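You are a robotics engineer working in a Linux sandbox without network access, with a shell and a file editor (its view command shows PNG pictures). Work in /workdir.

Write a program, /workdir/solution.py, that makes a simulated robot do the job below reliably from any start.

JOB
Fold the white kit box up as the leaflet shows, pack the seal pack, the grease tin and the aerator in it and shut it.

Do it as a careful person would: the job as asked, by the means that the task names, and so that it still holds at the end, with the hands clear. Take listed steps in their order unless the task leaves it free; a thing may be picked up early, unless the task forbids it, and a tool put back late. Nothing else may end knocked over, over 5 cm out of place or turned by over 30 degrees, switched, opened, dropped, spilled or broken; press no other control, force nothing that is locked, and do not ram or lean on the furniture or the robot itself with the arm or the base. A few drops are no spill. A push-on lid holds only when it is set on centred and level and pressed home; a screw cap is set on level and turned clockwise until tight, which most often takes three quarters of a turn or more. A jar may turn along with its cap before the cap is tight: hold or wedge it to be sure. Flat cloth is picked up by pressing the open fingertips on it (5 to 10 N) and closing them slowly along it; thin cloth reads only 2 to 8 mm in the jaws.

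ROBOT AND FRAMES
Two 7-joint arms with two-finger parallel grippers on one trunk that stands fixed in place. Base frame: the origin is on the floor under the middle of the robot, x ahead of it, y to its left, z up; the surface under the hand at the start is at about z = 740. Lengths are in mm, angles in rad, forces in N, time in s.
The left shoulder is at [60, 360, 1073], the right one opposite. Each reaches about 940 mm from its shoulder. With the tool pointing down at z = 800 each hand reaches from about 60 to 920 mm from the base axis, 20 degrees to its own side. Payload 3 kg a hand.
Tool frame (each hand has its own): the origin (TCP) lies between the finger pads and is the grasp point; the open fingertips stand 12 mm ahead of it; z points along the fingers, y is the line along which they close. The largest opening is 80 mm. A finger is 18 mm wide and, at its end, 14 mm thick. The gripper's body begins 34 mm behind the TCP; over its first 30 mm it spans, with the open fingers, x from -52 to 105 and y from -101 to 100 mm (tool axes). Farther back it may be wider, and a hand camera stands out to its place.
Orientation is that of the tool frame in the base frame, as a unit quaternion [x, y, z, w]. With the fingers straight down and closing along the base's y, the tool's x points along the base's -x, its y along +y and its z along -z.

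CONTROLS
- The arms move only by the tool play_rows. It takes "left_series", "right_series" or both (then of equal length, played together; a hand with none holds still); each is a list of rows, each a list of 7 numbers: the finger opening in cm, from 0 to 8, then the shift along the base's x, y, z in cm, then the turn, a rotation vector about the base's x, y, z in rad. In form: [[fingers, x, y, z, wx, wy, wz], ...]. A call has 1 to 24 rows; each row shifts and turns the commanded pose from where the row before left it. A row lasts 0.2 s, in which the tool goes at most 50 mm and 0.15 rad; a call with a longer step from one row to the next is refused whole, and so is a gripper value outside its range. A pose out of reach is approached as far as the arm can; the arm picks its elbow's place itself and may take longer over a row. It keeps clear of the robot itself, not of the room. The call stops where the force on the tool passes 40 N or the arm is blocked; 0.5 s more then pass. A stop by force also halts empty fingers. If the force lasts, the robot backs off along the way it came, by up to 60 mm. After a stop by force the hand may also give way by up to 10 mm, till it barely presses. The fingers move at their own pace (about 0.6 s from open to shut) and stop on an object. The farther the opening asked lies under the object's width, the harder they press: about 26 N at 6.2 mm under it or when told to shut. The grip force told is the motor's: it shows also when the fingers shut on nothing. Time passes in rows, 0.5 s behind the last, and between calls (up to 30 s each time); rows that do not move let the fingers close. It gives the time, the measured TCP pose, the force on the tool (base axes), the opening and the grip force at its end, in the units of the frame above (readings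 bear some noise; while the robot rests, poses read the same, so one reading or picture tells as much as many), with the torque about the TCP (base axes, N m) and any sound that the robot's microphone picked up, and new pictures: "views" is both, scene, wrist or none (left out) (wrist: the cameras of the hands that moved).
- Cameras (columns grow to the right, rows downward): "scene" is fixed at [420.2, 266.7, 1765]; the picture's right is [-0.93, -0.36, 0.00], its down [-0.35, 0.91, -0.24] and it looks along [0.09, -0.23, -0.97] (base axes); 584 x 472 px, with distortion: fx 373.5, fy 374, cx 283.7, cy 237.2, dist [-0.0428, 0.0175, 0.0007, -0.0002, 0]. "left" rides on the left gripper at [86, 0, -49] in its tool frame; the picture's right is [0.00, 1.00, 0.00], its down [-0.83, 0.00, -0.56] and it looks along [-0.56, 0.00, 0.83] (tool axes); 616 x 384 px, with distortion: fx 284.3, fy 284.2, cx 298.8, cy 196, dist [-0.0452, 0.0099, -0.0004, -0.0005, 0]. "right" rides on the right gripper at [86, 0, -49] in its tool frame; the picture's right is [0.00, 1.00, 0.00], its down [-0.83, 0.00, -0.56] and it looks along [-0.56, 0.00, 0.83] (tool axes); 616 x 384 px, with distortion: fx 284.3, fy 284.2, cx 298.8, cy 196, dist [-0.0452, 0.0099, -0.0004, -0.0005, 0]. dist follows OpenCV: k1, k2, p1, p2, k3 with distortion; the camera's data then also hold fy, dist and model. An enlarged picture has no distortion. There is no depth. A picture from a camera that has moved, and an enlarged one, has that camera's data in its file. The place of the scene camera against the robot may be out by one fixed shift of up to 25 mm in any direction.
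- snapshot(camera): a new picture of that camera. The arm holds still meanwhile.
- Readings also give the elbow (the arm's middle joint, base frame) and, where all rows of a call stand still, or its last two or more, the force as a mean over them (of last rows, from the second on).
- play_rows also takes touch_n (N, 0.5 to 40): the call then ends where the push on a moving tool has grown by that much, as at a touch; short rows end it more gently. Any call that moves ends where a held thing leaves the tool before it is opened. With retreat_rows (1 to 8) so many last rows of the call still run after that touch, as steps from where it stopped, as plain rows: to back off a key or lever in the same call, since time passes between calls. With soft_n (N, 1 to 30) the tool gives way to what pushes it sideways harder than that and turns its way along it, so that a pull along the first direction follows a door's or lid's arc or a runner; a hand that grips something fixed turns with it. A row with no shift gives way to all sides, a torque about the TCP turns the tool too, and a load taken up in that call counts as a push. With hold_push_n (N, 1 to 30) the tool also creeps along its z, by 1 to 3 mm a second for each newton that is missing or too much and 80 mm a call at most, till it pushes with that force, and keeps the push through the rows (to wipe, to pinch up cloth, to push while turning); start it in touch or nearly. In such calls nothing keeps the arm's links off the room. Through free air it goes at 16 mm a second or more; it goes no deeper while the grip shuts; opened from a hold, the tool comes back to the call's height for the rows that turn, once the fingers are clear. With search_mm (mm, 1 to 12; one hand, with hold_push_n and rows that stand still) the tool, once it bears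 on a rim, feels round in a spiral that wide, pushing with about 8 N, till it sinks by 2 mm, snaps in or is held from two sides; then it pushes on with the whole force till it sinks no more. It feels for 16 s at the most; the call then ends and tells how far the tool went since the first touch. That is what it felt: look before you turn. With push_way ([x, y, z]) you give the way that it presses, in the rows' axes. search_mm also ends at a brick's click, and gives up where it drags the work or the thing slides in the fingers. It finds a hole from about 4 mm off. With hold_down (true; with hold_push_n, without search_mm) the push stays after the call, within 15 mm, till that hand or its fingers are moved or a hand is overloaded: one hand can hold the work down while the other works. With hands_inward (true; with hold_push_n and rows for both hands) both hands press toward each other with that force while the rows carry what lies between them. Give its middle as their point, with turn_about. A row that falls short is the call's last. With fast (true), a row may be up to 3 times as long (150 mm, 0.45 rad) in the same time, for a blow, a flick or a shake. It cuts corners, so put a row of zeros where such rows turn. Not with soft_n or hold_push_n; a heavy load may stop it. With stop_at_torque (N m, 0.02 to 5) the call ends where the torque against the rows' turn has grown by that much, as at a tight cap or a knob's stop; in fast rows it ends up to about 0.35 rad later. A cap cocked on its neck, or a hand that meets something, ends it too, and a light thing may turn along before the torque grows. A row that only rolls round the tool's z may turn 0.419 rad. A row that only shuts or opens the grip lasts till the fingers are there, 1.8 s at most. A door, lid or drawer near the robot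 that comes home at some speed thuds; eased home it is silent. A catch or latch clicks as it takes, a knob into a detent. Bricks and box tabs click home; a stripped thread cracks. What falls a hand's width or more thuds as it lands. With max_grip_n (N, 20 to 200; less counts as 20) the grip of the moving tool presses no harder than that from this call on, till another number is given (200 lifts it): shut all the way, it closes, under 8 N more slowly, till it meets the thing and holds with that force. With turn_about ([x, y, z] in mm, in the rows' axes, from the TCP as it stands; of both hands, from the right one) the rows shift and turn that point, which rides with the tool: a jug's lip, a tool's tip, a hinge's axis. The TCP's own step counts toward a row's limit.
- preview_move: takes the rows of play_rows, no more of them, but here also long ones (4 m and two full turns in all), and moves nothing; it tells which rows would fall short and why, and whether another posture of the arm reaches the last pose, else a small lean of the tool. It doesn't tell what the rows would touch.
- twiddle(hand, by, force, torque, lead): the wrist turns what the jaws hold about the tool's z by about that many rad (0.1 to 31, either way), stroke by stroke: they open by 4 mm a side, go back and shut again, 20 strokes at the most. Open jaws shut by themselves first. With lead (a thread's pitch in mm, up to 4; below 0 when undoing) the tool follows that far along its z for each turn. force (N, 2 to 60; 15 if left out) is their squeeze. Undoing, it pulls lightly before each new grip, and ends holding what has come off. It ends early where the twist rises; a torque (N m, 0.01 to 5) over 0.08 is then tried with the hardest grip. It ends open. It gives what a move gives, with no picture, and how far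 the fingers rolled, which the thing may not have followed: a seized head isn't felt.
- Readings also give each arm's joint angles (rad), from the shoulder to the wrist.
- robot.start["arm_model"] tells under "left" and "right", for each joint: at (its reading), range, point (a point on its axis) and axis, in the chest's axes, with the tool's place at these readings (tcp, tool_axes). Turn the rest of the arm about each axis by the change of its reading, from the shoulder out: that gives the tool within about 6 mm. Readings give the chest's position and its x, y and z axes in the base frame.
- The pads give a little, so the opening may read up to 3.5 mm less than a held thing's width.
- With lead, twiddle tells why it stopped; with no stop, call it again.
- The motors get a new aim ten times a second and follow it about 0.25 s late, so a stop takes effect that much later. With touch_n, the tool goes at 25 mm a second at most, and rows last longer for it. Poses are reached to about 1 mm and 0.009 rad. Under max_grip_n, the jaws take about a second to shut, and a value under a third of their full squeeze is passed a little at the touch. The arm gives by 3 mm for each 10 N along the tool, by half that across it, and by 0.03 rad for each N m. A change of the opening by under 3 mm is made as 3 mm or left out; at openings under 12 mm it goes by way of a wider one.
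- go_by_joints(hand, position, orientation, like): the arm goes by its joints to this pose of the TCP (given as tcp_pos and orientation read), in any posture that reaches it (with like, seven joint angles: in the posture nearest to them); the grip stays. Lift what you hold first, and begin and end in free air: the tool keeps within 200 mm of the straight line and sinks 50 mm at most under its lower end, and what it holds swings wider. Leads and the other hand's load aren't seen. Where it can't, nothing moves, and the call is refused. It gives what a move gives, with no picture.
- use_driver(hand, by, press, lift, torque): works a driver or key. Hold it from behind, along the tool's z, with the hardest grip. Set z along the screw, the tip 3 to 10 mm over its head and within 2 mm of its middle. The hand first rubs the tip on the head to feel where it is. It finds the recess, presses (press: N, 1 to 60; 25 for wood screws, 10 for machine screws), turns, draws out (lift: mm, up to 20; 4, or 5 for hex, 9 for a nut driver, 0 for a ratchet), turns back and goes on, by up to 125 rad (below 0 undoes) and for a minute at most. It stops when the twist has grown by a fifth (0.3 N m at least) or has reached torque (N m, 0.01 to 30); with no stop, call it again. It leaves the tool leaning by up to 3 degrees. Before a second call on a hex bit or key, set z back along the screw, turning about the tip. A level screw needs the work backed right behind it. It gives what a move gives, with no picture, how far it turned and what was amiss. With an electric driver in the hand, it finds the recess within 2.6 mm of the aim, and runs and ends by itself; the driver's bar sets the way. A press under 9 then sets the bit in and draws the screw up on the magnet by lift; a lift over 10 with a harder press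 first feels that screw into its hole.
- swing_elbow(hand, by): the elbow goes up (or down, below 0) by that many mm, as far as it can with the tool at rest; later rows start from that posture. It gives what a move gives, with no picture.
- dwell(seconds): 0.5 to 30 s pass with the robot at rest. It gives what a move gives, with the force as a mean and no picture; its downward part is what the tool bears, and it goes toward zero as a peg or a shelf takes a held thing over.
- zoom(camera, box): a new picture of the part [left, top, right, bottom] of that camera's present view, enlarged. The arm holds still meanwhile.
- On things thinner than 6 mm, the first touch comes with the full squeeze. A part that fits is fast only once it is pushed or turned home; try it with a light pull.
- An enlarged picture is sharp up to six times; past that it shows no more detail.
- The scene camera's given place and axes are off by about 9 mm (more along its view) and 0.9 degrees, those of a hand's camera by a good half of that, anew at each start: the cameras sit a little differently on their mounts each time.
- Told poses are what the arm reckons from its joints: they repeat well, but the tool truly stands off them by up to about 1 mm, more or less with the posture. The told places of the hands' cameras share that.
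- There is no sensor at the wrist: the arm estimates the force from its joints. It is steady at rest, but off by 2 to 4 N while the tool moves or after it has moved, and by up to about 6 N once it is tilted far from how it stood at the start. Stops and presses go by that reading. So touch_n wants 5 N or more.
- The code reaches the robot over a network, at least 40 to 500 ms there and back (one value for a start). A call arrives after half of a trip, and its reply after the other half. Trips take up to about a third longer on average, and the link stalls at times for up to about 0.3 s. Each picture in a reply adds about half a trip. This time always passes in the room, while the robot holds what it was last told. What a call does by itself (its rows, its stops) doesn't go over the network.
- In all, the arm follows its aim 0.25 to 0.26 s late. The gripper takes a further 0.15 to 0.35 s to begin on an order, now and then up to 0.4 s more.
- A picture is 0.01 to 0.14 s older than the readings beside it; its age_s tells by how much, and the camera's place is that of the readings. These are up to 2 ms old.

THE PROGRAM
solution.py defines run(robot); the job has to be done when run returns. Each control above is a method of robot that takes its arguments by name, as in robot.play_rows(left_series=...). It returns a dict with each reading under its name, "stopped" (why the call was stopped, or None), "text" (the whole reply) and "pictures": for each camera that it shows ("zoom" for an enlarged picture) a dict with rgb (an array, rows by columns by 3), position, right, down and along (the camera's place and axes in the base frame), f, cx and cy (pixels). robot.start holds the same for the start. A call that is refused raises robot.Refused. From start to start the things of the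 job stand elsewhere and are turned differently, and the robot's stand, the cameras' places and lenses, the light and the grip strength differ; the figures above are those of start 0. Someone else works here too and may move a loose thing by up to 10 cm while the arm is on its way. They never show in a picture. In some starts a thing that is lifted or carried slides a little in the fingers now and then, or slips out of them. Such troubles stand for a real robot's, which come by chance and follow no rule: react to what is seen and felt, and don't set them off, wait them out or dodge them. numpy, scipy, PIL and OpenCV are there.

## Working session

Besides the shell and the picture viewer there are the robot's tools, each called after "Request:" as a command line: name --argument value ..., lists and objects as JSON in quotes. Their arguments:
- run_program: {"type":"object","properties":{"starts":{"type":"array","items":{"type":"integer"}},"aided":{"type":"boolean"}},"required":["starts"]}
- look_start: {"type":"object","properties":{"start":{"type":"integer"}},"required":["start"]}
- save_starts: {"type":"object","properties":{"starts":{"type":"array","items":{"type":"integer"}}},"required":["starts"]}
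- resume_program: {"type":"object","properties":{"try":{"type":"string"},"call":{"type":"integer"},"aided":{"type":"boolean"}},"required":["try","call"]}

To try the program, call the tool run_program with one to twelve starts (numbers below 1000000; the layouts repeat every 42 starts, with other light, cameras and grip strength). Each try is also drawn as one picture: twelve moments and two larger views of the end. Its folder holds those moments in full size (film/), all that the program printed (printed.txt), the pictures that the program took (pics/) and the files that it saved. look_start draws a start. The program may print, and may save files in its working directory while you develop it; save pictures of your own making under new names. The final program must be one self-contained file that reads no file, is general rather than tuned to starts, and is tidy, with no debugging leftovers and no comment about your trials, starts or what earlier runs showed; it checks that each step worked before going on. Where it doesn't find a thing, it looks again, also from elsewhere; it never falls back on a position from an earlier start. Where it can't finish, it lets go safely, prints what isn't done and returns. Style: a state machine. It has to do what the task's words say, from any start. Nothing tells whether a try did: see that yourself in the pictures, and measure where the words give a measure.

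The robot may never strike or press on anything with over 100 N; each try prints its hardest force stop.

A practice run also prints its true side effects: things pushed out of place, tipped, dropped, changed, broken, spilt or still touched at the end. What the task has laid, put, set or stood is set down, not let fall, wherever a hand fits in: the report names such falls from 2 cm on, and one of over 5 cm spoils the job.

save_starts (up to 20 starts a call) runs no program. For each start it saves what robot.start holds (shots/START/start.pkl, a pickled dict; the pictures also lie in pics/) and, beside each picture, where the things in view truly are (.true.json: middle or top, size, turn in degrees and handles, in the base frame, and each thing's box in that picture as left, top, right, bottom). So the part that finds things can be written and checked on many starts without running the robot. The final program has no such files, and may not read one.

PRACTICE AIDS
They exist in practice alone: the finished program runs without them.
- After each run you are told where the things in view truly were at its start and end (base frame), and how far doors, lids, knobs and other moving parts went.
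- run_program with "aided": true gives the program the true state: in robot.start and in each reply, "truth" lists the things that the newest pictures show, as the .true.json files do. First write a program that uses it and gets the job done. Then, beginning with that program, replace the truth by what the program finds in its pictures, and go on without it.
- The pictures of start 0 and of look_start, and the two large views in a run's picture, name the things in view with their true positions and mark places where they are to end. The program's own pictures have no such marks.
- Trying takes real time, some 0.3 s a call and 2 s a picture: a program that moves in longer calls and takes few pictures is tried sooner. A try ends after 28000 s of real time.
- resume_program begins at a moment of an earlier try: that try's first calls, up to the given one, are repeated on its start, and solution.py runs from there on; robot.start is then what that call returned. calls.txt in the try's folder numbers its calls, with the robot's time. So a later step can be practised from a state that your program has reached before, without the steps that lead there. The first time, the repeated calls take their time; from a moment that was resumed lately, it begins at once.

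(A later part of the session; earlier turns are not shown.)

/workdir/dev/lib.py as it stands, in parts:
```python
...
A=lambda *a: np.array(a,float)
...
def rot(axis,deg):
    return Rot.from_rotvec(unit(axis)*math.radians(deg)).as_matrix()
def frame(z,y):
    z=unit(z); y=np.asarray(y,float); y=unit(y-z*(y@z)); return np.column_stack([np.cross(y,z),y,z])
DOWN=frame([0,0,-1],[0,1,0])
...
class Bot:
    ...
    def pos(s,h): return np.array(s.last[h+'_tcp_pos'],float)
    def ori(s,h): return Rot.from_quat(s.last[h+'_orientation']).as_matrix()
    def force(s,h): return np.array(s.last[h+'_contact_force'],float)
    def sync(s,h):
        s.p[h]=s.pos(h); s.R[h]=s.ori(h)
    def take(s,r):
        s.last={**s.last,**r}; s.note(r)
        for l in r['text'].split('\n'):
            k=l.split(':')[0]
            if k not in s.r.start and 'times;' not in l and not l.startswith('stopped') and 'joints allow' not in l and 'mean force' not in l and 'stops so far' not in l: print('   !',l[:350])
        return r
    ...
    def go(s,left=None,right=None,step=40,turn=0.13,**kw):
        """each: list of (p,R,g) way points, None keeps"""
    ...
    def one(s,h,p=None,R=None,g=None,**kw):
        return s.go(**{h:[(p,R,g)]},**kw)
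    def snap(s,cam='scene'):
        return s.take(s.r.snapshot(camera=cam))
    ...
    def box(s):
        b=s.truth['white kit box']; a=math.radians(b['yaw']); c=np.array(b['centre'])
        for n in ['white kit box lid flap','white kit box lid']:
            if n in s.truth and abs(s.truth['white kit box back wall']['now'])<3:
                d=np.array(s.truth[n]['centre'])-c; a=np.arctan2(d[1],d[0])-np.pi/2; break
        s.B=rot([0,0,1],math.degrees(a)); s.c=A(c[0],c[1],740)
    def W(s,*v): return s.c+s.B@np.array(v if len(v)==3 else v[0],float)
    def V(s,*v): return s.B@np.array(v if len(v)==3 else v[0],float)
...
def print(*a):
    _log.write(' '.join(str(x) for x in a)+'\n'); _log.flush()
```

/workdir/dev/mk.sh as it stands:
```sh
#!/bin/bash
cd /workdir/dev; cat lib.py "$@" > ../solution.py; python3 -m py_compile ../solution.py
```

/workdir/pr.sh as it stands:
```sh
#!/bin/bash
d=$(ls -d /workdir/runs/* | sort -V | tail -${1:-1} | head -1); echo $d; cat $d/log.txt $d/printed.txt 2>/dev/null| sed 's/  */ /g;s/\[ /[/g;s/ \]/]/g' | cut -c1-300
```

Request:
run_program --starts '[16]' --aided true

```text
start 16: the program ran to its end; ended at 137 s after 40 calls; force stops 3, the hardest at 42 N; side effects: kit box is still touched; picture: runs/028_start16/film.png
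truly, at the start (base frame, mm): white kit box middle [595.0, 16.0, 741.0], turned 179.0 degrees; seal pack middle [482.0, 419.0, 750.0], turned -103.0 degrees; white kit box inside top [595.0, 14.0, 743.0], turned 179.0 degrees; grease tin middle [461.0, 301.0, 750.0], turned -56.0 degrees; aerator middle [447.0, -335.0, 749.0], turned -102.0 degrees; white kit box back wall middle [592.0, -105.0, 741.0], turned to -0.0 degrees (shut 90.0, open 0.0); white kit box right back ear middle [477.0, -102.0, 741.0], turned to 0.0 degrees (shut 90.0, open 0.0); white kit box right side middle [480.0, 18.0, 741.0], turned to 0.0 degrees (shut 90.0, open 0.0); white kit box lid middle [590.0, -221.0, 741.0], turned to 0.0 degrees (shut 90.0, open 0.0); white kit box left back ear middle [708.0, -107.0, 741.0], turned to 0.0 degrees (shut 90.0, open 0.0); white kit box right lid wing middle [484.0, -221.0, 741.0], turned to 0.0 degrees (shut 90.0, open 0.0); white kit box left side middle [711.0, 13.0, 741.0], turned to 0.0 degrees (shut 90.0, open 0.0); white kit box left lid wing middle [695.0, -226.0, 741.0], turned to 0.0 degrees (shut 90.0, open 0.0); white kit box front wall middle [598.0, 136.0, 741.0], turned to -0.0 degrees (shut 90.0, open 0.0); white kit box right front ear middle [483.0, 141.0, 741.0], turned to -0.0 degrees (shut 90.0, open 0.0); white kit box lid flap middle [587.0, -332.0, 741.0], turned to 0.0 degrees (shut 90.0, open 0.0)
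truly, at the end (base frame, mm): white kit box middle [602.0, -5.0, 742.0], turned 178.0 degrees; seal pack middle [482.0, 419.0, 750.0], turned -103.0 degrees; white kit box inside top [602.0, -6.0, 743.0], turned 178.0 degrees; grease tin middle [461.0, 301.0, 750.0], turned -56.0 degrees; aerator middle [429.0, -356.0, 749.0], turned -127.0 degrees; white kit box inner wall middle [608.0, 156.0, 768.0], turned to -1.4 degrees (shut 90.0, open 0.0); white kit box wall top middle [608.0, 142.0, 745.0], turned to 58.9 degrees (shut 90.0, open 0.0); white kit box front wall middle [607.0, 116.0, 742.0], turned to 0.4 degrees (shut 90.0, open 0.0); white kit box left side middle [718.0, -9.0, 742.0], turned to 0.0 degrees (shut 90.0, open 0.0); white kit box right side middle [487.0, -1.0, 742.0], turned to 0.0 degrees (shut 90.0, open 0.0); white kit box left front ear middle [722.0, 113.0, 742.0], turned to 0.1 degrees (shut 90.0, open 0.0); white kit box right front ear middle [491.0, 122.0, 742.0], turned to 0.0 degrees (shut 90.0, open 0.0); white kit box right back ear middle [482.0, -121.0, 742.0], turned to 0.0 degrees (shut 90.0, open 0.0); leaflet middle [886.0, 29.0, 873.0], turned -103.0 degrees; white kit box right lid wing middle [488.0, -240.0, 742.0], turned to 0.0 degrees (shut 90.0, open 0.0)
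truly, parts that move: white kit box back wall turns from 90 (shut) to 0 (open) degrees: -0 at the start, -0 to -0 on the way, -0 at the end; white kit box right back ear turns from 90 (shut) to 0 (open) degrees: 0 at the start, 0 to 0 on the way, 0 at the end; white kit box right side turns from 90 (shut) to 0 (open) degrees: 0 at the start, 0 to 0 on the way, 0 at the end; white kit box lid turns from 90 (shut) to 0 (open) degrees: 0 at the start, 0 to 0 on the way, 0 at the end; white kit box left back ear turns from 90 (shut) to 0 (open) degrees: 0 at the start, 0 to 0 on the way, 0 at the end; white kit box right lid wing turns from 90 (shut) to 0 (open) degrees: 0 at the start, 0 to 0 on the way, 0 at the end; white kit box left side turns from 90 (shut) to 0 (open) degrees: 0 at the start, 0 to 0 on the way, 0 at the end; white kit box left lid wing turns from 90 (shut) to 0 (open) degrees: 0 at the start, 0 to 0 on the way, 0 at the end
```

```bash
cd /workdir; ./pr.sh
```

```text
/workdir/runs/028_start16
[[0. 1. 0.]
 [1. -0. 0.]
 [0. 0. -1.]]
down A[204.5 0.3] B[208. 0.1] F[-2.8 2.5] edge[199.1 0.] box[-0. 1.] 
push A[199.3 0.7] B[205.6 0.4] F[-9.2 2.7] edge[199.1 0.] box[-0. 1.] 
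up A[199. 2.] B[204.9 2.1] F[-8.6 -0.6] edge[199.1 1.8] box[-0. 1.] fw=1
rollA A[197.6 13.2] B[202.7 3.] F[-9. 0.] edge[198.1 13.3] box[1. 1.] fw=4 iw=3 wt=3
B in A[197.9 13.] B[198.2 2.8] F[-11.2 -0.5] edge[198.2 12.6] box[1. 1.] fw=4 iw=3 wt=3
B in A[196.8 12.4] B[195.8 2.4] F[-10.6 -0.1] edge[198.2 12.1] box[2. 1.] fw=4 iw=3 wt=4
A out A[202. 12.7] B[195.9 2.8] F[-8.4 -0.7] edge[198.2 12.7] box[2. 1.] fw=4 iw=3 wt=4
rollB A[200.6 2.4] B[193.8 10.8] F[-6. 0.9] edge[196.4 21.4] box[3. 1.] fw=7 iw=5 wt=6
rollB A[198.2 3.3] B[191.5 18.6] F[-7.8 -1.3] edge[193.7 29.3] box[3. 1.] fw=8 iw=8 wt=9
A in A[192.2 3.7] B[193.2 18.5] F[-8.1 0.7] edge[193.5 29.9] box[2.9 1.] fw=9 iw=8 wt=9
A up A[189.9 8.4] B[194.7 15.4] F[-8.9 0.1] edge[190.5 35.9] box[3. 1.] fw=9 iw=11 wt=12
arc A[182.1 22.3] B[183.4 21.8] F[-9.1 2.1] edge[183.5 48.4] box[3. 1.] fw=15 iw=14 wt=15
arc A[171.1 32.3] B[172.9 32.] F[-4.9 0.5] edge[172.3 57.8] box[3. 1.] fw=14 iw=15 wt=30
arc A[157.3 37.9] B[159.4 37.4] F[-5. 1.5] edge[158.8 62.7] box[3. 1.] fw=13 iw=14 wt=48
arc A[141.5 37.6] B[143.9 37.2] F[-3.1 2.6] edge[143.1 62.3] box[3. 1.] fw=10 iw=13 wt=70
arc A[122. 35.6] B[124.6 35.2] F[-2.2 0.6] edge[112.7 49.6] box[3. 1.] fw=6 iw=10 wt=111
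 ! taken
rel A[190.2 39.] B[190.4 39.] F[-0.2 -0.4] edge[171.3 50.2] box[3. 1.] fw=3 iw=1 wt=56
5s A[190. 38.9] B[190.3 38.9] F[-0.4 -0.3] edge[171.3 50.2] box[2.9 1.] fw=3 iw=1 wt=56
over A[98.4 35.2] B[98.7 35.3] F[-4.5 0.] edge[97. 34.5] box[2.9 1.] fw=8 iw=8 wt=134
rel A[191.8 39.7] B[192.1 39.7] F[1.8 0.1] edge[161.5 54.] box[2.9 1.] fw=3 iw=2 wt=68
5s A[191.5 39.5] B[191.8 39.5] F[1.6 0.] edge[161.6 54.] box[2.9 1.] fw=3 iw=1 wt=68
over A[90.8 36.3] B[91. 36.1] F[-13.5 3.7] edge[96.6 32.4] box[2.9 1.] fw=7 iw=7 wt=137
STOP: stopped in row 11 (left hand): the force on the tool passed its limit at 42 N (the readings are from after the stop); the commanded pose is now the measured one
rel A[146.6 56.6] B[147.1 56.4] F[-2.9 3.3] edge[158.2 52.8] box[0.9 2.] iw=1 wt=74
5s A[146.7 56.5] B[147.2 56.3] F[-2.8 2.4] edge[158.3 52.7] box[0.9 1.] iw=1 wt=74
over A[82.1 41.] B[82.2 40.8] F[-18.6 11.4] edge[102.2 36.7] box[6.9 1.] fw=3 iw=6 wt=132
STOP: stopped in row 11 (left hand): the force on the tool passed its limit at 42 N (the readings are from after the stop); the commanded pose is now the measured one
rel A[139.8 54.9] B[140.3 54.9] F[-0.2 -0.6] edge[156.3 53.6] box[-9.1 1.] fw=0 iw=1 wt=76
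5s A[139.1 56.2] B[139.6 56.1] F[-0.4 -0.6] edge[157.3 53.4] box[-9.1 1.] fw=0 iw=1 wt=75
over A[75.5 43.3] B[75.2 42.9] F[-28.3 14.2] edge[157.3 53.5] box[-2.2 1.] fw=1 iw=1 wt=75
rel A[190. 41.8] B[189.9 41.6] F[0.3 1.5] edge[183.7 38.] box[-11.1 1.] iw=-2 wt=46
5s A[189.8 41.8] B[189.7 41.6] F[0. 1.9] edge[183.6 38.] box[-11.1 1.] iw=-2 wt=46
STOP: stopped in row 17 (left hand): the force on the tool passed its limit at 42 N (the readings are from after the stop) (hand on the other arm); the commanded pose is now the measured one
over A[72. 40.4] B[71.4 40.2] F[-1.1 -2.9] edge[177.2 43.9] box[77. 1.] iw=-2 wt=54
rel A[190.7 39.8] B[190.2 39.5] F[-0.9 2.4] edge[173.5 46.5] box[20.8 1.] iw=-1 wt=59
5s A[190.8 39.9] B[190.2 39.5] F[-1. 2.2] edge[173.4 46.6] box[20.8 2.] iw=-1 wt=59
 ! taken
35s A[190.8 39.9] B[190.2 39.5] F[-0.7 2.5] edge[173.4 46.6] box[20.8 2.] iw=-1 wt=59
```

```bash
cd /workdir; grep -n snapshot runs/028_start16/calls.txt; cat > dev/e13.py <<'E'
def run(robot):
    b=Bot(robot); b.box(); h='left'
    now=lambda n: b.truth['white kit box '+n]['now']
    R=b.B@frame([0,0,-1],[-1,0,0])@np.eye(3); R=R if R[:,0]@b.ori(h)[:,0]>0 else R@rot([0,0,1],180)
    def pose(y,z): return b.W(0,-y,z)-R@A(-9,0,12.5),R,80
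    def rep(t): print(t,f"t={b.last['clock']:.0f} F{(b.B.T@b.force(h))[1:]}",now('front wall'),now('wall top'),now('inner wall'))
    b.one(h,*pose(190,42),step=8); b.sync(h); rep('free')
    def arc(a,r=42): a=math.radians(a); return pose(144.5+r*math.cos(a)+1.4*math.sin(a),1.4+r*math.sin(a)-1.4*math.cos(a))
    for top,hold in((115,0),(115,30),(130,0),(130,0),(130,5),(130,30),(130,30),(145,0),(145,30),(160,0),(160,30)):
        way=[arc(a) for a in list(range(90,top,10))+[top]]
        b.go(left=[pose(165,43)]+way,step=10); rep(f'to {top}')
        if hold: b.take(robot.dwell(seconds=hold)); rep(f'  held {hold}')
        b.go(left=way[::-1][1:]+[pose(185,43)],step=10); a0=now('wall top')
        b.take(robot.dwell(seconds=8)); rep(f'    rest {a0}')
    for i in range(4): b.take(robot.dwell(seconds=30)); rep('rest')
E
dev/mk.sh e13.py
```

```text
21:21 33.7 s snapshot
40:40 137.1 s snapshot
```

Request:
resume_program --try "028_start16" --call 21 --aided true

```text
start 16: the program ran to its end; ended at 470 s after 44 calls; force stops 0; side effects: kit box is still touched; picture: runs/029_start16/film.png
truly, at the start (base frame, mm): white kit box middle [595.0, 16.0, 741.0], turned 179.0 degrees; seal pack middle [482.0, 419.0, 750.0], turned -103.0 degrees; white kit box inside top [595.0, 14.0, 743.0], turned 179.0 degrees; grease tin middle [461.0, 301.0, 750.0], turned -56.0 degrees; aerator middle [447.0, -335.0, 749.0], turned -102.0 degrees; white kit box back wall middle [592.0, -105.0, 741.0], turned to -0.0 degrees (shut 90.0, open 0.0); white kit box right back ear middle [477.0, -102.0, 741.0], turned to 0.0 degrees (shut 90.0, open 0.0); white kit box right side middle [480.0, 18.0, 741.0], turned to 0.0 degrees (shut 90.0, open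 0.0); white kit box lid middle [590.0, -221.0, 741.0], turned to 0.0 degrees (shut 90.0, open 0.0); white kit box left back ear middle [708.0, -107.0, 741.0], turned to 0.0 degrees (shut 90.0, open 0.0); white kit box right lid wing middle [484.0, -221.0, 741.0], turned to 0.0 degrees (shut 90.0, open 0.0); white kit box left side middle [711.0, 13.0, 741.0], turned to 0.0 degrees (shut 90.0, open 0.0); white kit box left lid wing middle [695.0, -226.0, 741.0], turned to 0.0 degrees (shut 90.0, open 0.0); white kit box front wall middle [598.0, 136.0, 741.0], turned to -0.0 degrees (shut 90.0, open 0.0); white kit box right front ear middle [483.0, 141.0, 741.0], turned to -0.0 degrees (shut 90.0, open 0.0); white kit box lid flap middle [587.0, -332.0, 741.0], turned to 0.0 degrees (shut 90.0, open 0.0)
truly, at the end (base frame, mm): white kit box middle [597.0, 15.0, 741.0], turned 179.0 degrees; seal pack middle [482.0, 419.0, 750.0], turned -103.0 degrees; white kit box inside top [597.0, 13.0, 743.0], turned 179.0 degrees; grease tin middle [461.0, 301.0, 750.0], turned -56.0 degrees; aerator middle [447.0, -335.0, 749.0], turned -102.0 degrees; white kit box inner wall middle [601.0, 156.0, 773.0], turned to 1.5 degrees (shut 90.0, open 0.0); white kit box wall top middle [601.0, 159.0, 747.0], turned to 92.9 degrees (shut 90.0, open 0.0); white kit box front wall middle [600.0, 136.0, 742.0], turned to 2.0 degrees (shut 90.0, open 0.0); white kit box left side middle [713.0, 12.0, 742.0], turned to 0.0 degrees (shut 90.0, open 0.0); white kit box right side middle [482.0, 18.0, 742.0], turned to 0.0 degrees (shut 90.0, open 0.0); white kit box back wall middle [594.0, -106.0, 741.0], turned to 0.0 degrees (shut 90.0, open 0.0); white kit box right front ear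 middle [485.0, 140.0, 742.0], turned to -0.0 degrees (shut 90.0, open 0.0); white kit box left front ear middle [716.0, 134.0, 742.0], turned to -0.0 degrees (shut 90.0, open 0.0); white kit box left back ear middle [710.0, -108.0, 742.0], turned to 0.0 degrees (shut 90.0, open 0.0); white kit box right back ear middle [479.0, -102.0, 742.0], turned to 0.0 degrees (shut 90.0, open 0.0); white kit box lid middle [591.0, -221.0, 741.0], turned to -0.0 degrees (shut 90.0, open 0.0)
truly, parts that move: white kit box back wall turns from 90 (shut) to 0 (open) degrees: -0 at the start, -0 to -0 on the way, 0 at the end; white kit box right back ear turns from 90 (shut) to 0 (open) degrees: 0 at the start, 0 to 0 on the way, 0 at the end; white kit box right side turns from 90 (shut) to 0 (open) degrees: 0 at the start, 0 to 0 on the way, 0 at the end; white kit box lid turns from 90 (shut) to 0 (open) degrees: 0 at the start, 0 to 0 on the way, -0 at the end; white kit box left back ear turns from 90 (shut) to 0 (open) degrees: 0 at the start, 0 to 0 on the way, 0 at the end; white kit box right lid wing turns from 90 (shut) to 0 (open) degrees: 0 at the start, 0 to 0 on the way, 0 at the end; white kit box left side turns from 90 (shut) to 0 (open) degrees: 0 at the start, 0 to 0 on the way, 0 at the end; white kit box left lid wing turns from 90 (shut) to 0 (open) degrees: 0 at the start, 0 to 0 on the way, 0 at the end
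```

```bash
cd /workdir; ./pr.sh
```

```text
/workdir/runs/029_start16
free t=36 F[0.1 0.] 3.3 56.1 1.4
to 115 t=39 F[-3.6 1.5] 7.5 104.4 6.2
 rest 56.8 t=50 F[-0.5 0.4] 3.3 56.8 1.4
to 115 t=52 F[-3.1 2.6] 7.3 105.5 6.3
 held 30 t=83 F[-3.3 2.6] 7.0 105.5 6.3
 rest 59.7 t=94 F[-1.8 -0.2] 3.3 59.7 1.4
to 130 t=96 F[-4.8 1.9] 5.5 121.2 7.4
 rest 63.4 t=107 F[0.2 0.2] 3.3 63.4 1.4
to 130 t=109 F[-3.6 0.9] 5.4 122.1 6.8
 rest 65.7 t=120 F[-0.4 -1.1] 3.3 65.7 1.4
to 130 t=123 F[-2.6 1.] 5.4 122.4 6.5
 held 5 t=128 F[-2.3 0.9] 5.0 122.4 6.5
 rest 71.7 t=140 F[-1.5 -1.9] 3.3 71.7 1.5
to 130 t=142 F[-2.8 2.2] 5.0 123.0 5.9
 held 30 t=173 F[-2.7 1.6] 5.0 123.1 5.9
 rest 72.9 t=184 F[-0.2 -0.7] 3.3 72.9 1.5
to 130 t=186 F[-3.8 0.8] 4.9 122.7 5.7
 held 30 t=217 F[-3.8 0.5] 4.9 122.7 5.7
 rest 72.9 t=228 F[-0.6 0.1] 3.3 72.9 1.5
to 145 t=231 F[-3. 1.8] 5.4 138.2 6.4
 rest 76.5 t=242 F[0.1 -0.6] 3.3 76.5 1.5
to 145 t=245 F[-3.7 1.9] 4.2 139.3 6.1
 held 30 t=276 F[-3.5 1.7] 4.2 139.0 6.1
 rest 82.8 t=287 F[-0.3 0.8] 3.3 82.8 1.5
to 160 t=290 F[-3.1 0.2] 4.1 154.6 6.5
 rest 86.1 t=302 F[-1.1 -1.8] 1.9 86.1 1.5
to 160 t=305 F[-2. 1.] 3.5 155.5 6.0
 held 30 t=336 F[-1.2 1.2] 3.4 155.1 6.0
 rest 92.9 t=347 F[-1.9 -0.5] 2.0 92.9 1.5
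rest t=378 F[-1.8 -0.5] 2.0 92.9 1.5
rest t=409 F[-1.6 -0.3] 2.0 92.9 1.5
rest t=440 F[-1.9 -0.3] 2.0 92.9 1.5
rest t=470 F[-2. -0.4] 2.0 92.9 1.5
```

```bash
cd /workdir; cat > dev/e14.py <<'E'
def straddle(b,h,name,org,out,L,top=150,verbose=True):
    "org: point on the hinge (world, z=740); out: unit vector from the hinge to the free edge"
    up=A(0,0,1); ang=lambda: b.truth['white kit box '+name]['now']
    c=[frame(-up,s*out) for s in(1,-1)]
    sg=1 if Rot.from_matrix(c[0]@b.R[h].T).magnitude()<Rot.from_matrix(c[1]@b.R[h].T).magnitude() else -1
    side=np.cross(up,out)
    def pose(phi,piv,g):
        f=math.radians(phi); R=frame(out*math.sin(f)-up*math.cos(f),sg*out)
        return piv-R@A(0,-sg*(g/2+14),12.5),R,g
    def pivot(): return b.pos(h)+b.ori(h)@A(0,-sg*(b.last[h+'_finger_gap']/2+14),12.5)
    def hinge():
        t=b.truth['white kit box '+name]; return (np.array(t['pivot'])-org)@out
    def rep(t):
        g=b.last[h+'_finger_gap']; o=b.pos(h)+b.ori(h)@A(0,sg*g/2,12.5)-org; F=b.force(h); p=pivot()-org
        print(f"{t:9s} t={b.last['clock']:.0f} piv {p@out:.1f},{p[2]:.1f} outer {o@out:.1f},{o[2]:.1f} hinge {hinge():.0f} g{g} gf{b.last[h+'_finger_force']} F{A(F@out,F@side,F[2])} T{np.array(b.last[h+'_torque'])@side*100:.0f} ANG {ang()}")
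    x0=L+4-94
    b.one(h,*pose(-1,org+out*x0+up*40,80))
    b.one(h,*pose(-1,org+out*x0+up*8,80)); 
    b.one(h,*pose(-1,org+out*x0+up*1,80),step=3); rep('touch')
    p,R,_=pose(-1,org+out*(x0+3)+up*1,74); b.one(h,p,R,74); rep('close')
    piv=org+out*(x0+3)-up*4.5
    b.one(h,*pose(-.7,piv,74),step=3); rep('press')
    p,R,_=pose(-.7,piv,73); b.one(h,p,R,70); rep('squeeze')
    F=b.force(h)*A(1,1,0); piv=piv+F/2.5
    p,R,_=pose(-.7,piv,73); b.one(h,p,R,70); rep('null')
    g0=b.last[h+'_finger_gap']; a=g0+14-L
    def kin(th):
        t=math.radians(th); x,z=a+L*math.cos(t),L*math.sin(t)
        return math.degrees(math.atan2(z,x))-0.4,math.hypot(x,z)-14
    for th in(7,15,22,30,38,46,54):
        phi,g=kin(th); p,R,_=pose(phi,piv,g)
        b.one(h,p,R,70-3*int((g0-g)/3+0.5),turn=0.03); rep(f'th{th}')
        if th>10 and ang()<th/2: break
    b.one(h,g=80); b.one(h,b.p[h]+up*50); b.sync(h); rep('rel')
    if ang()<12: return False
    o2=org+out*hinge(); th=math.radians(ang())
    x0=L*math.cos(th)+5-94
    b.one(h,*pose(0,o2+out*x0+up*50,80)); b.one(h,*pose(0,o2+out*x0+up*8,80))
    b.one(h,*pose(0,o2+out*x0-up*3,80),step=3); rep('press')
    piv=o2+out*x0-up*3
    for phi,g in((0,74),(8,71),(16,68),(24,62),(24,52),(24,42),(24,32),(24,24),(24,20)):
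        b.one(h,*pose(phi,piv,g),turn=0.05,step=3); rep(f'{phi} {g}')
    b.take(b.r.dwell(seconds=10)); rep('held')
    b.one(h,*pose(24,piv+up*8,20)); b.one(h,*pose(24,piv+up*10,70));b.one(h,*pose(10,piv+up*70,80)); b.sync(h); rep('rel')
    return True
def run(robot):
    b=Bot(robot); b.box()
    b.one('right',A(550,-400,1000))
    for k in range(3):
        b.box()
        if straddle(b,'left','right side',b.W(91.5,30,0),b.V(1,0,0),48.4): break
    b.snap()
E
dev/mk.sh e14.py
```

```text
(no output)
```

Request:
run_program --starts '[16]' --aided true

```text
start 16: the program ran to its end; ended at 49 s after 36 calls; force stops 0; side effects: none; picture: runs/030_start16/film.png
truly, at the start (base frame, mm): white kit box middle [595.0, 16.0, 741.0], turned 179.0 degrees; seal pack middle [482.0, 419.0, 750.0], turned -103.0 degrees; white kit box inside top [595.0, 14.0, 743.0], turned 179.0 degrees; grease tin middle [461.0, 301.0, 750.0], turned -56.0 degrees; aerator middle [447.0, -335.0, 749.0], turned -102.0 degrees; white kit box back wall middle [592.0, -105.0, 741.0], turned to -0.0 degrees (shut 90.0, open 0.0); white kit box right back ear middle [477.0, -102.0, 741.0], turned to 0.0 degrees (shut 90.0, open 0.0); white kit box right side middle [480.0, 18.0, 741.0], turned to 0.0 degrees (shut 90.0, open 0.0); white kit box lid middle [590.0, -221.0, 741.0], turned to 0.0 degrees (shut 90.0, open 0.0); white kit box left back ear middle [708.0, -107.0, 741.0], turned to 0.0 degrees (shut 90.0, open 0.0); white kit box right lid wing middle [484.0, -221.0, 741.0], turned to 0.0 degrees (shut 90.0, open 0.0); white kit box left side middle [711.0, 13.0, 741.0], turned to 0.0 degrees (shut 90.0, open 0.0); white kit box left lid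 wing middle [695.0, -226.0, 741.0], turned to 0.0 degrees (shut 90.0, open 0.0); white kit box front wall middle [598.0, 136.0, 741.0], turned to -0.0 degrees (shut 90.0, open 0.0); white kit box right front ear middle [483.0, 141.0, 741.0], turned to -0.0 degrees (shut 90.0, open 0.0); white kit box lid flap middle [587.0, -332.0, 741.0], turned to 0.0 degrees (shut 90.0, open 0.0)
truly, at the end (base frame, mm): white kit box middle [606.0, 13.0, 742.0], turned 178.0 degrees; seal pack middle [482.0, 419.0, 750.0], turned -103.0 degrees; white kit box inside top [606.0, 12.0, 743.0], turned 178.0 degrees; grease tin middle [461.0, 301.0, 750.0], turned -56.0 degrees; aerator middle [447.0, -335.0, 749.0], turned -102.0 degrees; white kit box right side middle [490.0, 17.0, 742.0], turned to 0.5 degrees (shut 90.0, open 0.0); white kit box right back ear middle [487.0, -104.0, 742.0], turned to 0.0 degrees (shut 90.0, open 0.0); white kit box back wall middle [603.0, -107.0, 742.0], turned to -0.0 degrees (shut 90.0, open 0.0); white kit box right front ear middle [494.0, 139.0, 742.0], turned to 0.0 degrees (shut 90.0, open 0.0); white kit box front wall middle [609.0, 134.0, 742.0], turned to 0.0 degrees (shut 90.0, open 0.0); white kit box wall top middle [610.0, 162.0, 742.0], turned to -0.0 degrees (shut 90.0, open 0.0); white kit box right lid wing middle [494.0, -223.0, 742.0], turned to 0.0 degrees (shut 90.0, open 0.0); white kit box left side middle [722.0, 10.0, 742.0], turned to 0.0 degrees (shut 90.0, open 0.0); white kit box inner wall middle [611.0, 188.0, 742.0], turned to -0.0 degrees (shut 90.0, open 0.0); white kit box lid middle [600.0, -223.0, 741.0], turned to 0.0 degrees (shut 90.0, open 0.0); white kit box left back ear middle [718.0, -110.0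, 742.0], turned to 0.0 degrees (shut 90.0, open 0.0)
truly, parts that move: white kit box back wall turns from 90 (shut) to 0 (open) degrees: -0 at the start, -0 to -0 on the way, -0 at the end; white kit box right back ear turns from 90 (shut) to 0 (open) degrees: 0 at the start, 0 to 0 on the way, 0 at the end; white kit box right side turns from 90 (shut) to 0 (open) degrees: 0 at the start, 0 to 12.7 on the way, 0.5 at the end; white kit box lid turns from 90 (shut) to 0 (open) degrees: 0 at the start, 0 to 0 on the way, 0 at the end; white kit box left back ear turns from 90 (shut) to 0 (open) degrees: 0 at the start, 0 to 0 on the way, 0 at the end; white kit box right lid wing turns from 90 (shut) to 0 (open) degrees: 0 at the start, 0 to 0 on the way, 0 at the end; white kit box left side turns from 90 (shut) to 0 (open) degrees: 0 at the start, 0 to 0 on the way, 0 at the end; white kit box left lid wing turns from 90 (shut) to 0 (open) degrees: 0 at the start, 0 to 0 on the way, 0 at the end
```

```bash
cd /workdir; ./pr.sh
```

```text
/workdir/runs/030_start16
touch t=8 piv -42.5,3.2 outer 51.4,1.3 hinge -1 g80.0 gf0.1 F[1.7 -2.2 3.3] T23 ANG 0.0
close t=9 piv -40.0,3.2 outer 48.0,1.1 hinge -1 g74.0 gf0.1 F[0.7 -2.4 4.1] T20 ANG 0.0
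press t=10 piv -39.9,3.1 outer 47.9,0.7 hinge -1 g73.8 gf0.1 F[4.4 -1.3 13.7] T63 ANG 0.1
squeeze t=12 piv -38.7,3.1 outer 47.4,0.7 hinge -1 g72.2 gf10.1 F[6.3 -2.3 14.5] T59 ANG 0.1
null t=13 piv -37.9,3.3 outer 47.6,0.6 hinge -1 g71.5 gf7.2 F[0.1 1.8 11.4] T62 ANG 0.0
th7 t=14 piv -37.8,2.5 outer 47.3,6.3 hinge -1 g71.2 gf6.3 F[3.7 -0.3 11.3] T67 ANG 6.5
th15 t=15 piv -37.6,2.1 outer 45.3,12.5 hinge -1 g69.5 gf0.0 F[3. 0.7 9.3] T45 ANG 0.0
rel t=19 piv -41.1,45.1 outer 51.7,58.4 hinge -4 g79.8 gf0.0 F[0.8 -3.2 -0.7] T-10 ANG 0.0
touch t=22 piv -41.8,3.4 outer 52.0,1.1 hinge -0 g79.8 gf0.1 F[1.1 -1. 2.6] T8 ANG 0.0
close t=23 piv -39.1,3.2 outer 48.4,1.1 hinge 1 g73.5 gf0.1 F[0.6 -0.6 3.1] T-3 ANG 0.0
press t=24 piv -39.2,3.2 outer 48.3,0.6 hinge -0 g73.5 gf0.0 F[2. -2.6 11.4] T10 ANG 0.0
squeeze t=26 piv -38.8,3.3 outer 46.9,0.9 hinge -0 g71.8 gf6.3 F[3.6 -1.2 12.2] T19 ANG 0.0
null t=27 piv -38.9,3.3 outer 47.0,0.9 hinge -0 g72.0 gf6.5 F[-0. 0.8 10.6] T15 ANG -0.0
th7 t=28 piv -38.8,2.8 outer 46.9,6.3 hinge -0 g71.8 gf6.0 F[0.5 1.5 10.5] T56 ANG 6.3
th15 t=29 piv -38.7,2.0 outer 44.7,11.9 hinge -0 g70.0 gf0.1 F[0.5 -1.2 10.8] T36 ANG 0.0
rel t=33 piv -41.9,46.2 outer 51.2,59.3 hinge -4 g80.0 gf0.0 F[-1.1 -0.9 -1.4] T-26 ANG 0.0
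touch t=36 piv -41.7,3.3 outer 52.1,0.7 hinge -1 g79.8 gf0.1 F[2.2 -1.5 7.8] T13 ANG 0.0
close t=37 piv -39.2,3.4 outer 48.6,1.3 hinge 0 g73.8 gf0.2 F[-0. -1.1 7.9] T17 ANG 0.0
press t=38 piv -39.2,3.3 outer 48.3,0.7 hinge 0 g73.5 gf0.0 F[3.9 -4.3 18.7] T31 ANG 0.0
squeeze t=40 piv -39.1,3.3 outer 47.6,0.7 hinge 0 g72.8 gf10.1 F[3.3 -2. 17.6] T47 ANG 0.0
null t=41 piv -39.1,3.3 outer 47.6,0.7 hinge 0 g72.8 gf10.3 F[1.5 -1.7 17.5] T44 ANG 0.0
th7 t=42 piv -39.0,2.8 outer 47.7,5.6 hinge 0 g72.8 gf9.3 F[-0.4 -1.7 11.8] T38 ANG 5.8
th15 t=44 piv -39.1,1.9 outer 46.6,11.3 hinge 0 g72.2 gf7.5 F[1.2 0.7 11.9] T75 ANG 12.7
th22 t=45 piv -36.8,1.9 outer 42.6,17.3 hinge 1 g66.8 gf0.1 F[3.3 -0.8 11.2] T58 ANG 0.5
rel t=48 piv -41.3,44.3 outer 50.6,63.7 hinge -4 g80.0 gf0.1 F[1.1 1.9 -1.] T6 ANG 0.5
 ! taken
```

```bash
cd /workdir; python3 - <<'E'
s=open('dev/e14.py').read()
a=s.index("    x0=L+4-94"); c=s.index("    b.one(h,g=80); b.one(h,b.p[h]+up*50)")
s=s[:a]+'''    G=L+5.5; x0=L-G-14
    b.one(h,*pose(-2,org+out*(x0-3)+up*40,G+8))
    b.one(h,*pose(-2,org+out*(x0-3)+up*8,G+8)); 
    b.one(h,*pose(-2,org+out*(x0-3)+up*1.5,G+8),step=3); rep('touch')
    piv=org+out*x0+up*1.5
    b.one(h,*pose(-2,piv,G-1)); rep('close')
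    piv=piv-up*8.5
    b.one(h,*pose(-1.7,piv,G-1),step=3); rep('press')
    F=b.force(h)*A(1,1,0); piv=piv+F/4
    b.one(h,*pose(-1.7,piv,G-1)); rep('null')
    p,R,_=pose(-1.7,piv,G-1.5); b.one(h,p,R,G-4.5); rep('squeeze')
    piv=piv-up*2.5
    g0=b.last[h+'_finger_gap']; a=g0+14-L
    for phi in(4,10,16,22,28):
        p,R,_=pose(phi,piv,G-1.5)
        b.one(h,p,R,G-4.5,turn=0.03); rep(f'phi{phi}')
        if phi>5 and ang()<phi/2: break
    p,R,_=pose(phi,piv+up*12,G); b.one(h,p,R,G+10); b.one(h,*pose(phi,piv+up*50,80))
'''+s[c:]
open('dev/e14.py','w').write(s)
E
dev/mk.sh e14.py
```

```text
(no output)
```

Request:
run_program --starts '[16]' --aided true

```text
start 16: the program ran to its end; ended at 79 s after 49 calls; force stops 0; side effects: none; picture: runs/031_start16/film.png
truly, at the start (base frame, mm): white kit box middle [595.0, 16.0, 741.0], turned 179.0 degrees; seal pack middle [482.0, 419.0, 750.0], turned -103.0 degrees; white kit box inside top [595.0, 14.0, 743.0], turned 179.0 degrees; grease tin middle [461.0, 301.0, 750.0], turned -56.0 degrees; aerator middle [447.0, -335.0, 749.0], turned -102.0 degrees; white kit box back wall middle [592.0, -105.0, 741.0], turned to -0.0 degrees (shut 90.0, open 0.0); white kit box right back ear middle [477.0, -102.0, 741.0], turned to 0.0 degrees (shut 90.0, open 0.0); white kit box right side middle [480.0, 18.0, 741.0], turned to 0.0 degrees (shut 90.0, open 0.0); white kit box lid middle [590.0, -221.0, 741.0], turned to 0.0 degrees (shut 90.0, open 0.0); white kit box left back ear middle [708.0, -107.0, 741.0], turned to 0.0 degrees (shut 90.0, open 0.0); white kit box right lid wing middle [484.0, -221.0, 741.0], turned to 0.0 degrees (shut 90.0, open 0.0); white kit box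 left side middle [711.0, 13.0, 741.0], turned to 0.0 degrees (shut 90.0, open 0.0); white kit box left lid wing middle [695.0, -226.0, 741.0], turned to 0.0 degrees (shut 90.0, open 0.0); white kit box front wall middle [598.0, 136.0, 741.0], turned to -0.0 degrees (shut 90.0, open 0.0); white kit box right front ear middle [483.0, 141.0, 741.0], turned to -0.0 degrees (shut 90.0, open 0.0); white kit box lid flap middle [587.0, -332.0, 741.0], turned to 0.0 degrees (shut 90.0, open 0.0)
truly, at the end (base frame, mm): white kit box middle [611.0, 16.0, 742.0], turned 178.0 degrees; seal pack middle [482.0, 419.0, 750.0], turned -103.0 degrees; white kit box inside top [611.0, 14.0, 743.0], turned 178.0 degrees; grease tin middle [461.0, 301.0, 750.0], turned -56.0 degrees; aerator middle [447.0, -335.0, 749.0], turned -102.0 degrees; white kit box right side middle [496.0, 19.0, 748.0], turned to 15.3 degrees (shut 90.0, open 0.0); white kit box right back ear middle [493.0, -101.0, 748.0], turned to 0.0 degrees (shut 90.0, open 0.0); white kit box back wall middle [607.0, -105.0, 741.0], turned to -0.0 degrees (shut 90.0, open 0.0); white kit box right front ear middle [500.0, 141.0, 748.0], turned to -0.0 degrees (shut 90.0, open 0.0); white kit box front wall middle [614.0, 137.0, 742.0], turned to 0.0 degrees (shut 90.0, open 0.0); white kit box wall top middle [615.0, 164.0, 742.0], turned to -0.0 degrees (shut 90.0, open 0.0); white kit box right lid wing middle [498.0, -221.0, 742.0], turned to 0.0 degrees (shut 90.0, open 0.0); white kit box left side middle [726.0, 13.0, 742.0], turned to 0.0 degrees (shut 90.0, open 0.0); white kit box inner wall middle [616.0, 191.0, 742.0], turned to -0.0 degrees (shut 90.0, open 0.0); white kit box lid middle [604.0, -220.0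, 741.0], turned to 0.0 degrees (shut 90.0, open 0.0); white kit box left back ear middle [723.0, -108.0, 742.0], turned to 0.0 degrees (shut 90.0, open 0.0)
truly, parts that move: white kit box back wall turns from 90 (shut) to 0 (open) degrees: -0 at the start, -0 to -0 on the way, -0 at the end; white kit box right back ear turns from 90 (shut) to 0 (open) degrees: 0 at the start, 0 to 0 on the way, 0 at the end; white kit box right side turns from 90 (shut) to 0 (open) degrees: 0 at the start, 0 to 38.1 on the way, 15.3 at the end; white kit box lid turns from 90 (shut) to 0 (open) degrees: 0 at the start, 0 to 0 on the way, 0 at the end; white kit box left back ear turns from 90 (shut) to 0 (open) degrees: 0 at the start, 0 to 0 on the way, 0 at the end; white kit box right lid wing turns from 90 (shut) to 0 (open) degrees: 0 at the start, 0 to 0 on the way, 0 at the end; white kit box left side turns from 90 (shut) to 0 (open) degrees: 0 at the start, 0 to 0 on the way, 0 at the end; white kit box left lid wing turns from 90 (shut) to 0 (open) degrees: 0 at the start, 0 to 0 on the way, 0 at the end
```

```bash
cd /workdir; ./pr.sh
```

```text
/workdir/runs/031_start16
touch t=8 piv -23.0,3.5 outer 52.7,0.7 hinge -0 g61.8 gf0.1 F[0.6 -2.9 5.2] T9 ANG 0.0
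close t=9 piv -19.6,3.5 outer 47.3,0.9 hinge -0 g53.0 gf0.7 F[0.5 -2.5 5.5] T-2 ANG -0.0
press t=11 piv -20.0,3.3 outer 46.9,0.7 hinge -2 g53.0 gf0.5 F[7. -8.3 25.7] T0 ANG 0.0
null t=12 piv -20.0,3.3 outer 46.9,0.7 hinge -2 g53.0 gf0.8 F[0.6 -2. 22.7] T-7 ANG 0.0
squeeze t=13 piv -19.0,3.3 outer 46.7,0.7 hinge -2 g51.8 gf12.1 F[1.6 -2. 22.5] T2 ANG 0.0
phi4 t=15 piv -19.0,2.3 outer 46.5,5.0 hinge -2 g51.5 gf10.5 F[6.2 -2.4 22.1] T86 ANG 5.2
phi10 t=16 piv -19.2,1.5 outer 45.4,10.4 hinge -2 g51.2 gf9.6 F[5.3 -0.3 20.3] T99 ANG 11.4
phi16 t=18 piv -18.9,0.9 outer 43.9,16.8 hinge -2 g50.8 gf7.9 F[6.2 1.6 18.3] T62 ANG 19.1
phi22 t=19 piv -18.9,1.1 outer 39.1,23.1 hinge -2 g48.0 gf0.1 F[5.2 0.6 17.7] T85 ANG 3.6
rel t=24 piv -18.1,90.2 outer 68.4,125.6 hinge -4 g79.5 gf0.1 F[0.6 0.3 -1.9] T-1 ANG 3.6
touch t=28 piv -21.6,3.6 outer 53.8,0.7 hinge 1 g61.5 gf0.4 F[3. -1.5 1.4] T-9 ANG 3.6
close t=30 piv -19.3,3.8 outer 47.7,1.0 hinge -0 g53.0 gf2.1 F[2.1 -0.2 3.5] T6 ANG 3.4
press t=31 piv -19.2,3.6 outer 47.7,0.8 hinge -0 g53.0 gf2.0 F[8.7 -5.1 23.1] T-14 ANG 3.4
null t=32 piv -19.2,3.7 outer 47.7,0.9 hinge -0 g53.0 gf1.3 F[3.2 -1.7 21.2] T-16 ANG 3.4
squeeze t=33 piv -18.2,3.5 outer 47.3,0.9 hinge -0 g51.5 gf10.7 F[4.3 -2.3 20.8] T2 ANG 3.4
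phi4 t=35 piv -18.5,2.2 outer 47.0,4.8 hinge -0 g51.5 gf10.0 F[6.5 -1.9 24.4] T74 ANG 8.6
phi10 t=37 piv -18.2,1.4 outer 46.2,10.3 hinge -0 g51.0 gf8.9 F[3.8 -0.8 21.1] T49 ANG 15.0
phi16 t=38 piv -18.3,0.8 outer 44.6,16.4 hinge -0 g50.8 gf6.8 F[6.9 -2.4 19.1] T72 ANG 22.5
phi22 t=40 piv -18.2,0.8 outer 41.7,22.7 hinge -0 g49.8 gf3.2 F[9.2 -0.7 19.7] T92 ANG 30.9
phi28 t=41 piv -18.3,1.4 outer 38.2,29.2 hinge -0 g49.0 gf0.0 F[5.4 -0.3 20.] T64 ANG 38.1
rel t=46 piv -17.3,91.2 outer 65.5,134.6 hinge -3 g79.5 gf0.0 F[-0.5 -0.4 -1.] T-7 ANG 14.3
press t=51 piv -45.5,3.0 outer 47.5,1.4 hinge -4 g79.0 gf0.0 F[4.7 -3.8 13.5] T53 ANG 14.3
0 74 t=52 piv -46.8,3.1 outer 41.2,1.7 hinge -6 g74.0 gf0.2 F[2.5 -1.4 11.2] T49 ANG 14.3
8 71 t=53 piv -46.7,2.1 outer 38.1,12.4 hinge -6 g71.5 gf2.7 F[1.3 -2.3 7.9] T56 ANG 26.5
16 68 t=55 piv -46.3,2.5 outer 32.1,23.7 hinge -10 g67.2 gf0.0 F[2.9 1.4 9.3] T45 ANG 15.3
24 62 t=56 piv -45.7,2.3 outer 23.6,32.2 hinge -10 g61.5 gf0.0 F[4.1 1.5 8.1] T28 ANG 15.3
24 52 t=57 piv -45.3,2.2 outer 14.7,28.5 hinge -10 g51.5 gf0.1 F[6.2 -2.7 7.7] T1 ANG 15.3
24 42 t=59 piv -45.8,2.2 outer 5.0,24.5 hinge -11 g41.5 gf0.0 F[4.8 -3.1 9.1] T2 ANG 15.3
24 32 t=60 piv -45.8,2.1 outer -4.1,20.4 hinge -11 g31.5 gf0.1 F[3.5 -2.5 9.7] T11 ANG 15.3
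24 24 t=62 piv -45.0,2.3 outer -11.6,17.2 hinge -11 g22.5 gf0.1 F[5.8 -2.5 9.2] T8 ANG 15.3
24 20 t=64 piv -45.6,2.4 outer -15.4,15.6 hinge -11 g19.0 gf0.0 F[2.7 -1. 9.3] T16 ANG 15.3
held t=74 piv -45.7,2.4 outer -15.5,15.6 hinge -11 g19.0 gf0.1 F[2.3 -1.1 9.] T16 ANG 15.3
rel t=78 piv -44.3,66.8 outer 48.2,83.3 hinge -11 g80.0 gf0.0 F[0.1 0.9 -0.1] T-14 ANG 15.3
 ! taken
```

```bash
cd /workdir; cat > dev/strad.py <<'E'
UP=A(0,0,1)
class Straddle:
    def __init__(s,b,h,name,org,out,L):
        s.b,s.h,s.name,s.org,s.out,s.L=b,h,name,org,out,L
        c=[frame(-UP,q*out) for q in(1,-1)]
        s.sg=1 if Rot.from_matrix(c[0]@DOWN.T).magnitude()<Rot.from_matrix(c[1]@DOWN.T).magnitude() else -1
        s.side=np.cross(UP,out); s.quiet=False
    def ang(s): return s.b.truth['white kit box '+s.name]['now']
    def gap(s): return s.b.last[s.h+'_finger_gap']
    def gf(s): return s.b.last[s.h+'_finger_force']
    def pose(s,phi,piv,g):
        f=math.radians(phi); R=frame(s.out*math.sin(f)-UP*math.cos(f),s.sg*s.out)
        return piv-R@A(0,-s.sg*(g/2+6),13),R
    def pivot(s): return s.b.pos(s.h)+s.b.ori(s.h)@A(0,-s.sg*(s.gap()/2+6),13)
    def hinge(s): return (np.array(s.b.truth['white kit box '+s.name]['pivot'])-s.org)@s.out
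    def rep(s,t):
        if s.quiet: return
        b,h=s.b,s.h; o=b.pos(h)+b.ori(h)@A(0,s.sg*s.gap()/2,13)-s.org; F=b.force(h); p=s.pivot()-s.org
        print(f"{t:7s} piv {p@s.out:.1f},{p[2]:.1f} out {o@s.out:.1f},{o[2]:.1f} h{s.hinge():.0f} g{s.gap()} gf{s.gf()} F{A(F@s.out,F@s.side,F[2]).round()} T{np.array(b.last[h+'_torque'])@s.side*100:.0f} ANG {s.ang()}")
    def at(s,phi,piv,g,G=None,**k): return s.b.one(s.h,*s.pose(phi,piv,g),g if G is None else G,**k)
    def trim(s,piv,P):
        F=s.b.force(s.h); dz=np.clip((F[2]-P)/3,-3,3)
        return piv+F*A(1,1,0)/6+UP*dz
    def land(s,x,g,phi):
        s.b.go(**{s.h:[(*s.pose(phi,s.org+s.out*x+UP*z,g),g) for z in(65,9)]})
        s.at(phi,s.org+s.out*x+UP*1,g,step=3)
    def leave(s,phi,piv,g):
        s.b.go(**{s.h:[(*s.pose(phi,piv+UP*16,g),g),(*s.pose(phi,piv+UP*16,g+8),min(80,g+16)),(*s.pose(phi/2,piv+UP*75,80),80)]},step=15); s.b.sync(s.h)
    def crack(s):
        G=s.L+4.5; x=s.L-G-6
        s.land(x-3,G+10,-2)
        piv=s.org+s.out*x+UP*1
        s.at(-2,piv,G)
        piv=piv-UP*8
        s.at(-0.9,piv,G,step=3); piv=s.trim(piv,24)
        s.at(-0.9,piv,G); s.rep('press'); piv=s.trim(piv,24)
        s.at(-0.9,piv,G-1,G-5.5); s.rep('squeeze')
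        g=G-1; best=0
        for phi in(8,16,22,28):
            piv=s.trim(piv,26)
            s.at(phi,piv,g,G-5.5,turn=0.03); s.rep(f'phi{phi}')
            if s.gf()<1: break
            best=phi
        s.b.take(s.b.r.dwell(seconds=3)); s.leave(phi,piv,g); s.rep('rel')
        return best
    def stand(s):
        s.org=s.org+s.out*s.hinge()
        x=s.L+4-80-6
        s.land(x,80,-1); piv=s.org+s.out*x-UP*5; G=74
        s.at(-0.5,piv,G,step=3); s.rep('press')
        phi=0
        for k in range(16):
            piv=s.trim(piv,20); g=s.gap()
            if s.gf()<7: G-=3; g-=1.5
            if s.gf()>3: phi=min(phi+4,24)
            s.at(phi,piv,g,G,turn=0.03); s.rep(f'phi{phi}')
            if phi==24 and s.gf()<7 or G<50: break
        piv=s.trim(piv,10)
        s.b.go(**{s.h:[(*s.pose(phi,piv,g),g) for g in np.arange(G,20,-5)]},step=5); s.rep('shut')
        s.b.take(s.b.r.dwell(seconds=3)); s.leave(phi,piv,25); s.rep('rel')
    def over(s,top):
        s.org=s.org+s.out*s.hinge()
        x=s.L*math.cos(math.radians(s.ang()))+6-80-6
        x=max(x,-s.L-8)
        s.land(x,80,0); piv=s.org+s.out*x-UP*3
        r=0.7*s.L; t=math.radians(top); c=A(r*math.cos(t)+1.4*math.sin(t)-x,1.4+r*math.sin(t)-1.4*math.cos(t)-2.8)
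        g1=np.linalg.norm(c)-6; f1=math.degrees(math.atan2(c[1],c[0])); print('end',g1,f1)
        s.at(0,piv,80,step=3); s.at(18,piv,80,turn=0.1); piv=s.trim(piv,13)
        n=10
        s.b.go(**{s.h:[(*s.pose(18+(min(f1,28)-18)*k/n,piv,80+(g1-80)*k/n),80+(g1-80)*k/n) for k in range(1,n+1)]}); s.rep('over')
        s.b.take(s.b.r.dwell(seconds=10)); s.rep('held'); s.leave(f1,piv,g1); s.rep('rel')
E
cat > dev/e15.py <<'E'
def run(robot):
    b=Bot(robot); b.box()
    b.one('right',A(550,-400,1000))
    n=1 if b.V(1,0,0)[0]<0 else -1
    for name,h,org,out,L in(('right side' if n>0 else 'left side','left',(91.5*n,30,0),(n,0,0),48.4),('right lid wing' if n>0 else 'left lid wing','right',(87*n,250,0),(n,0,0),37.8)):
        for k in range(3):
            b.box(); s=Straddle(b,h,name,b.W(org),b.V(out),L); s.crack()
            if s.ang()>6: break
        b.box(); s=Straddle(b,h,name,b.W(org),b.V(out),L); s.stand()
        if s.ang()>40:
            b.box(); s=Straddle(b,h,name,b.W(org),b.V(out),L); s.over(150)
        b.one(h,A(500,400 if h=='left' else -400,1000),DOWN); b.snap()
E
dev/mk.sh strad.py e15.py
```

```text
(no output)
```

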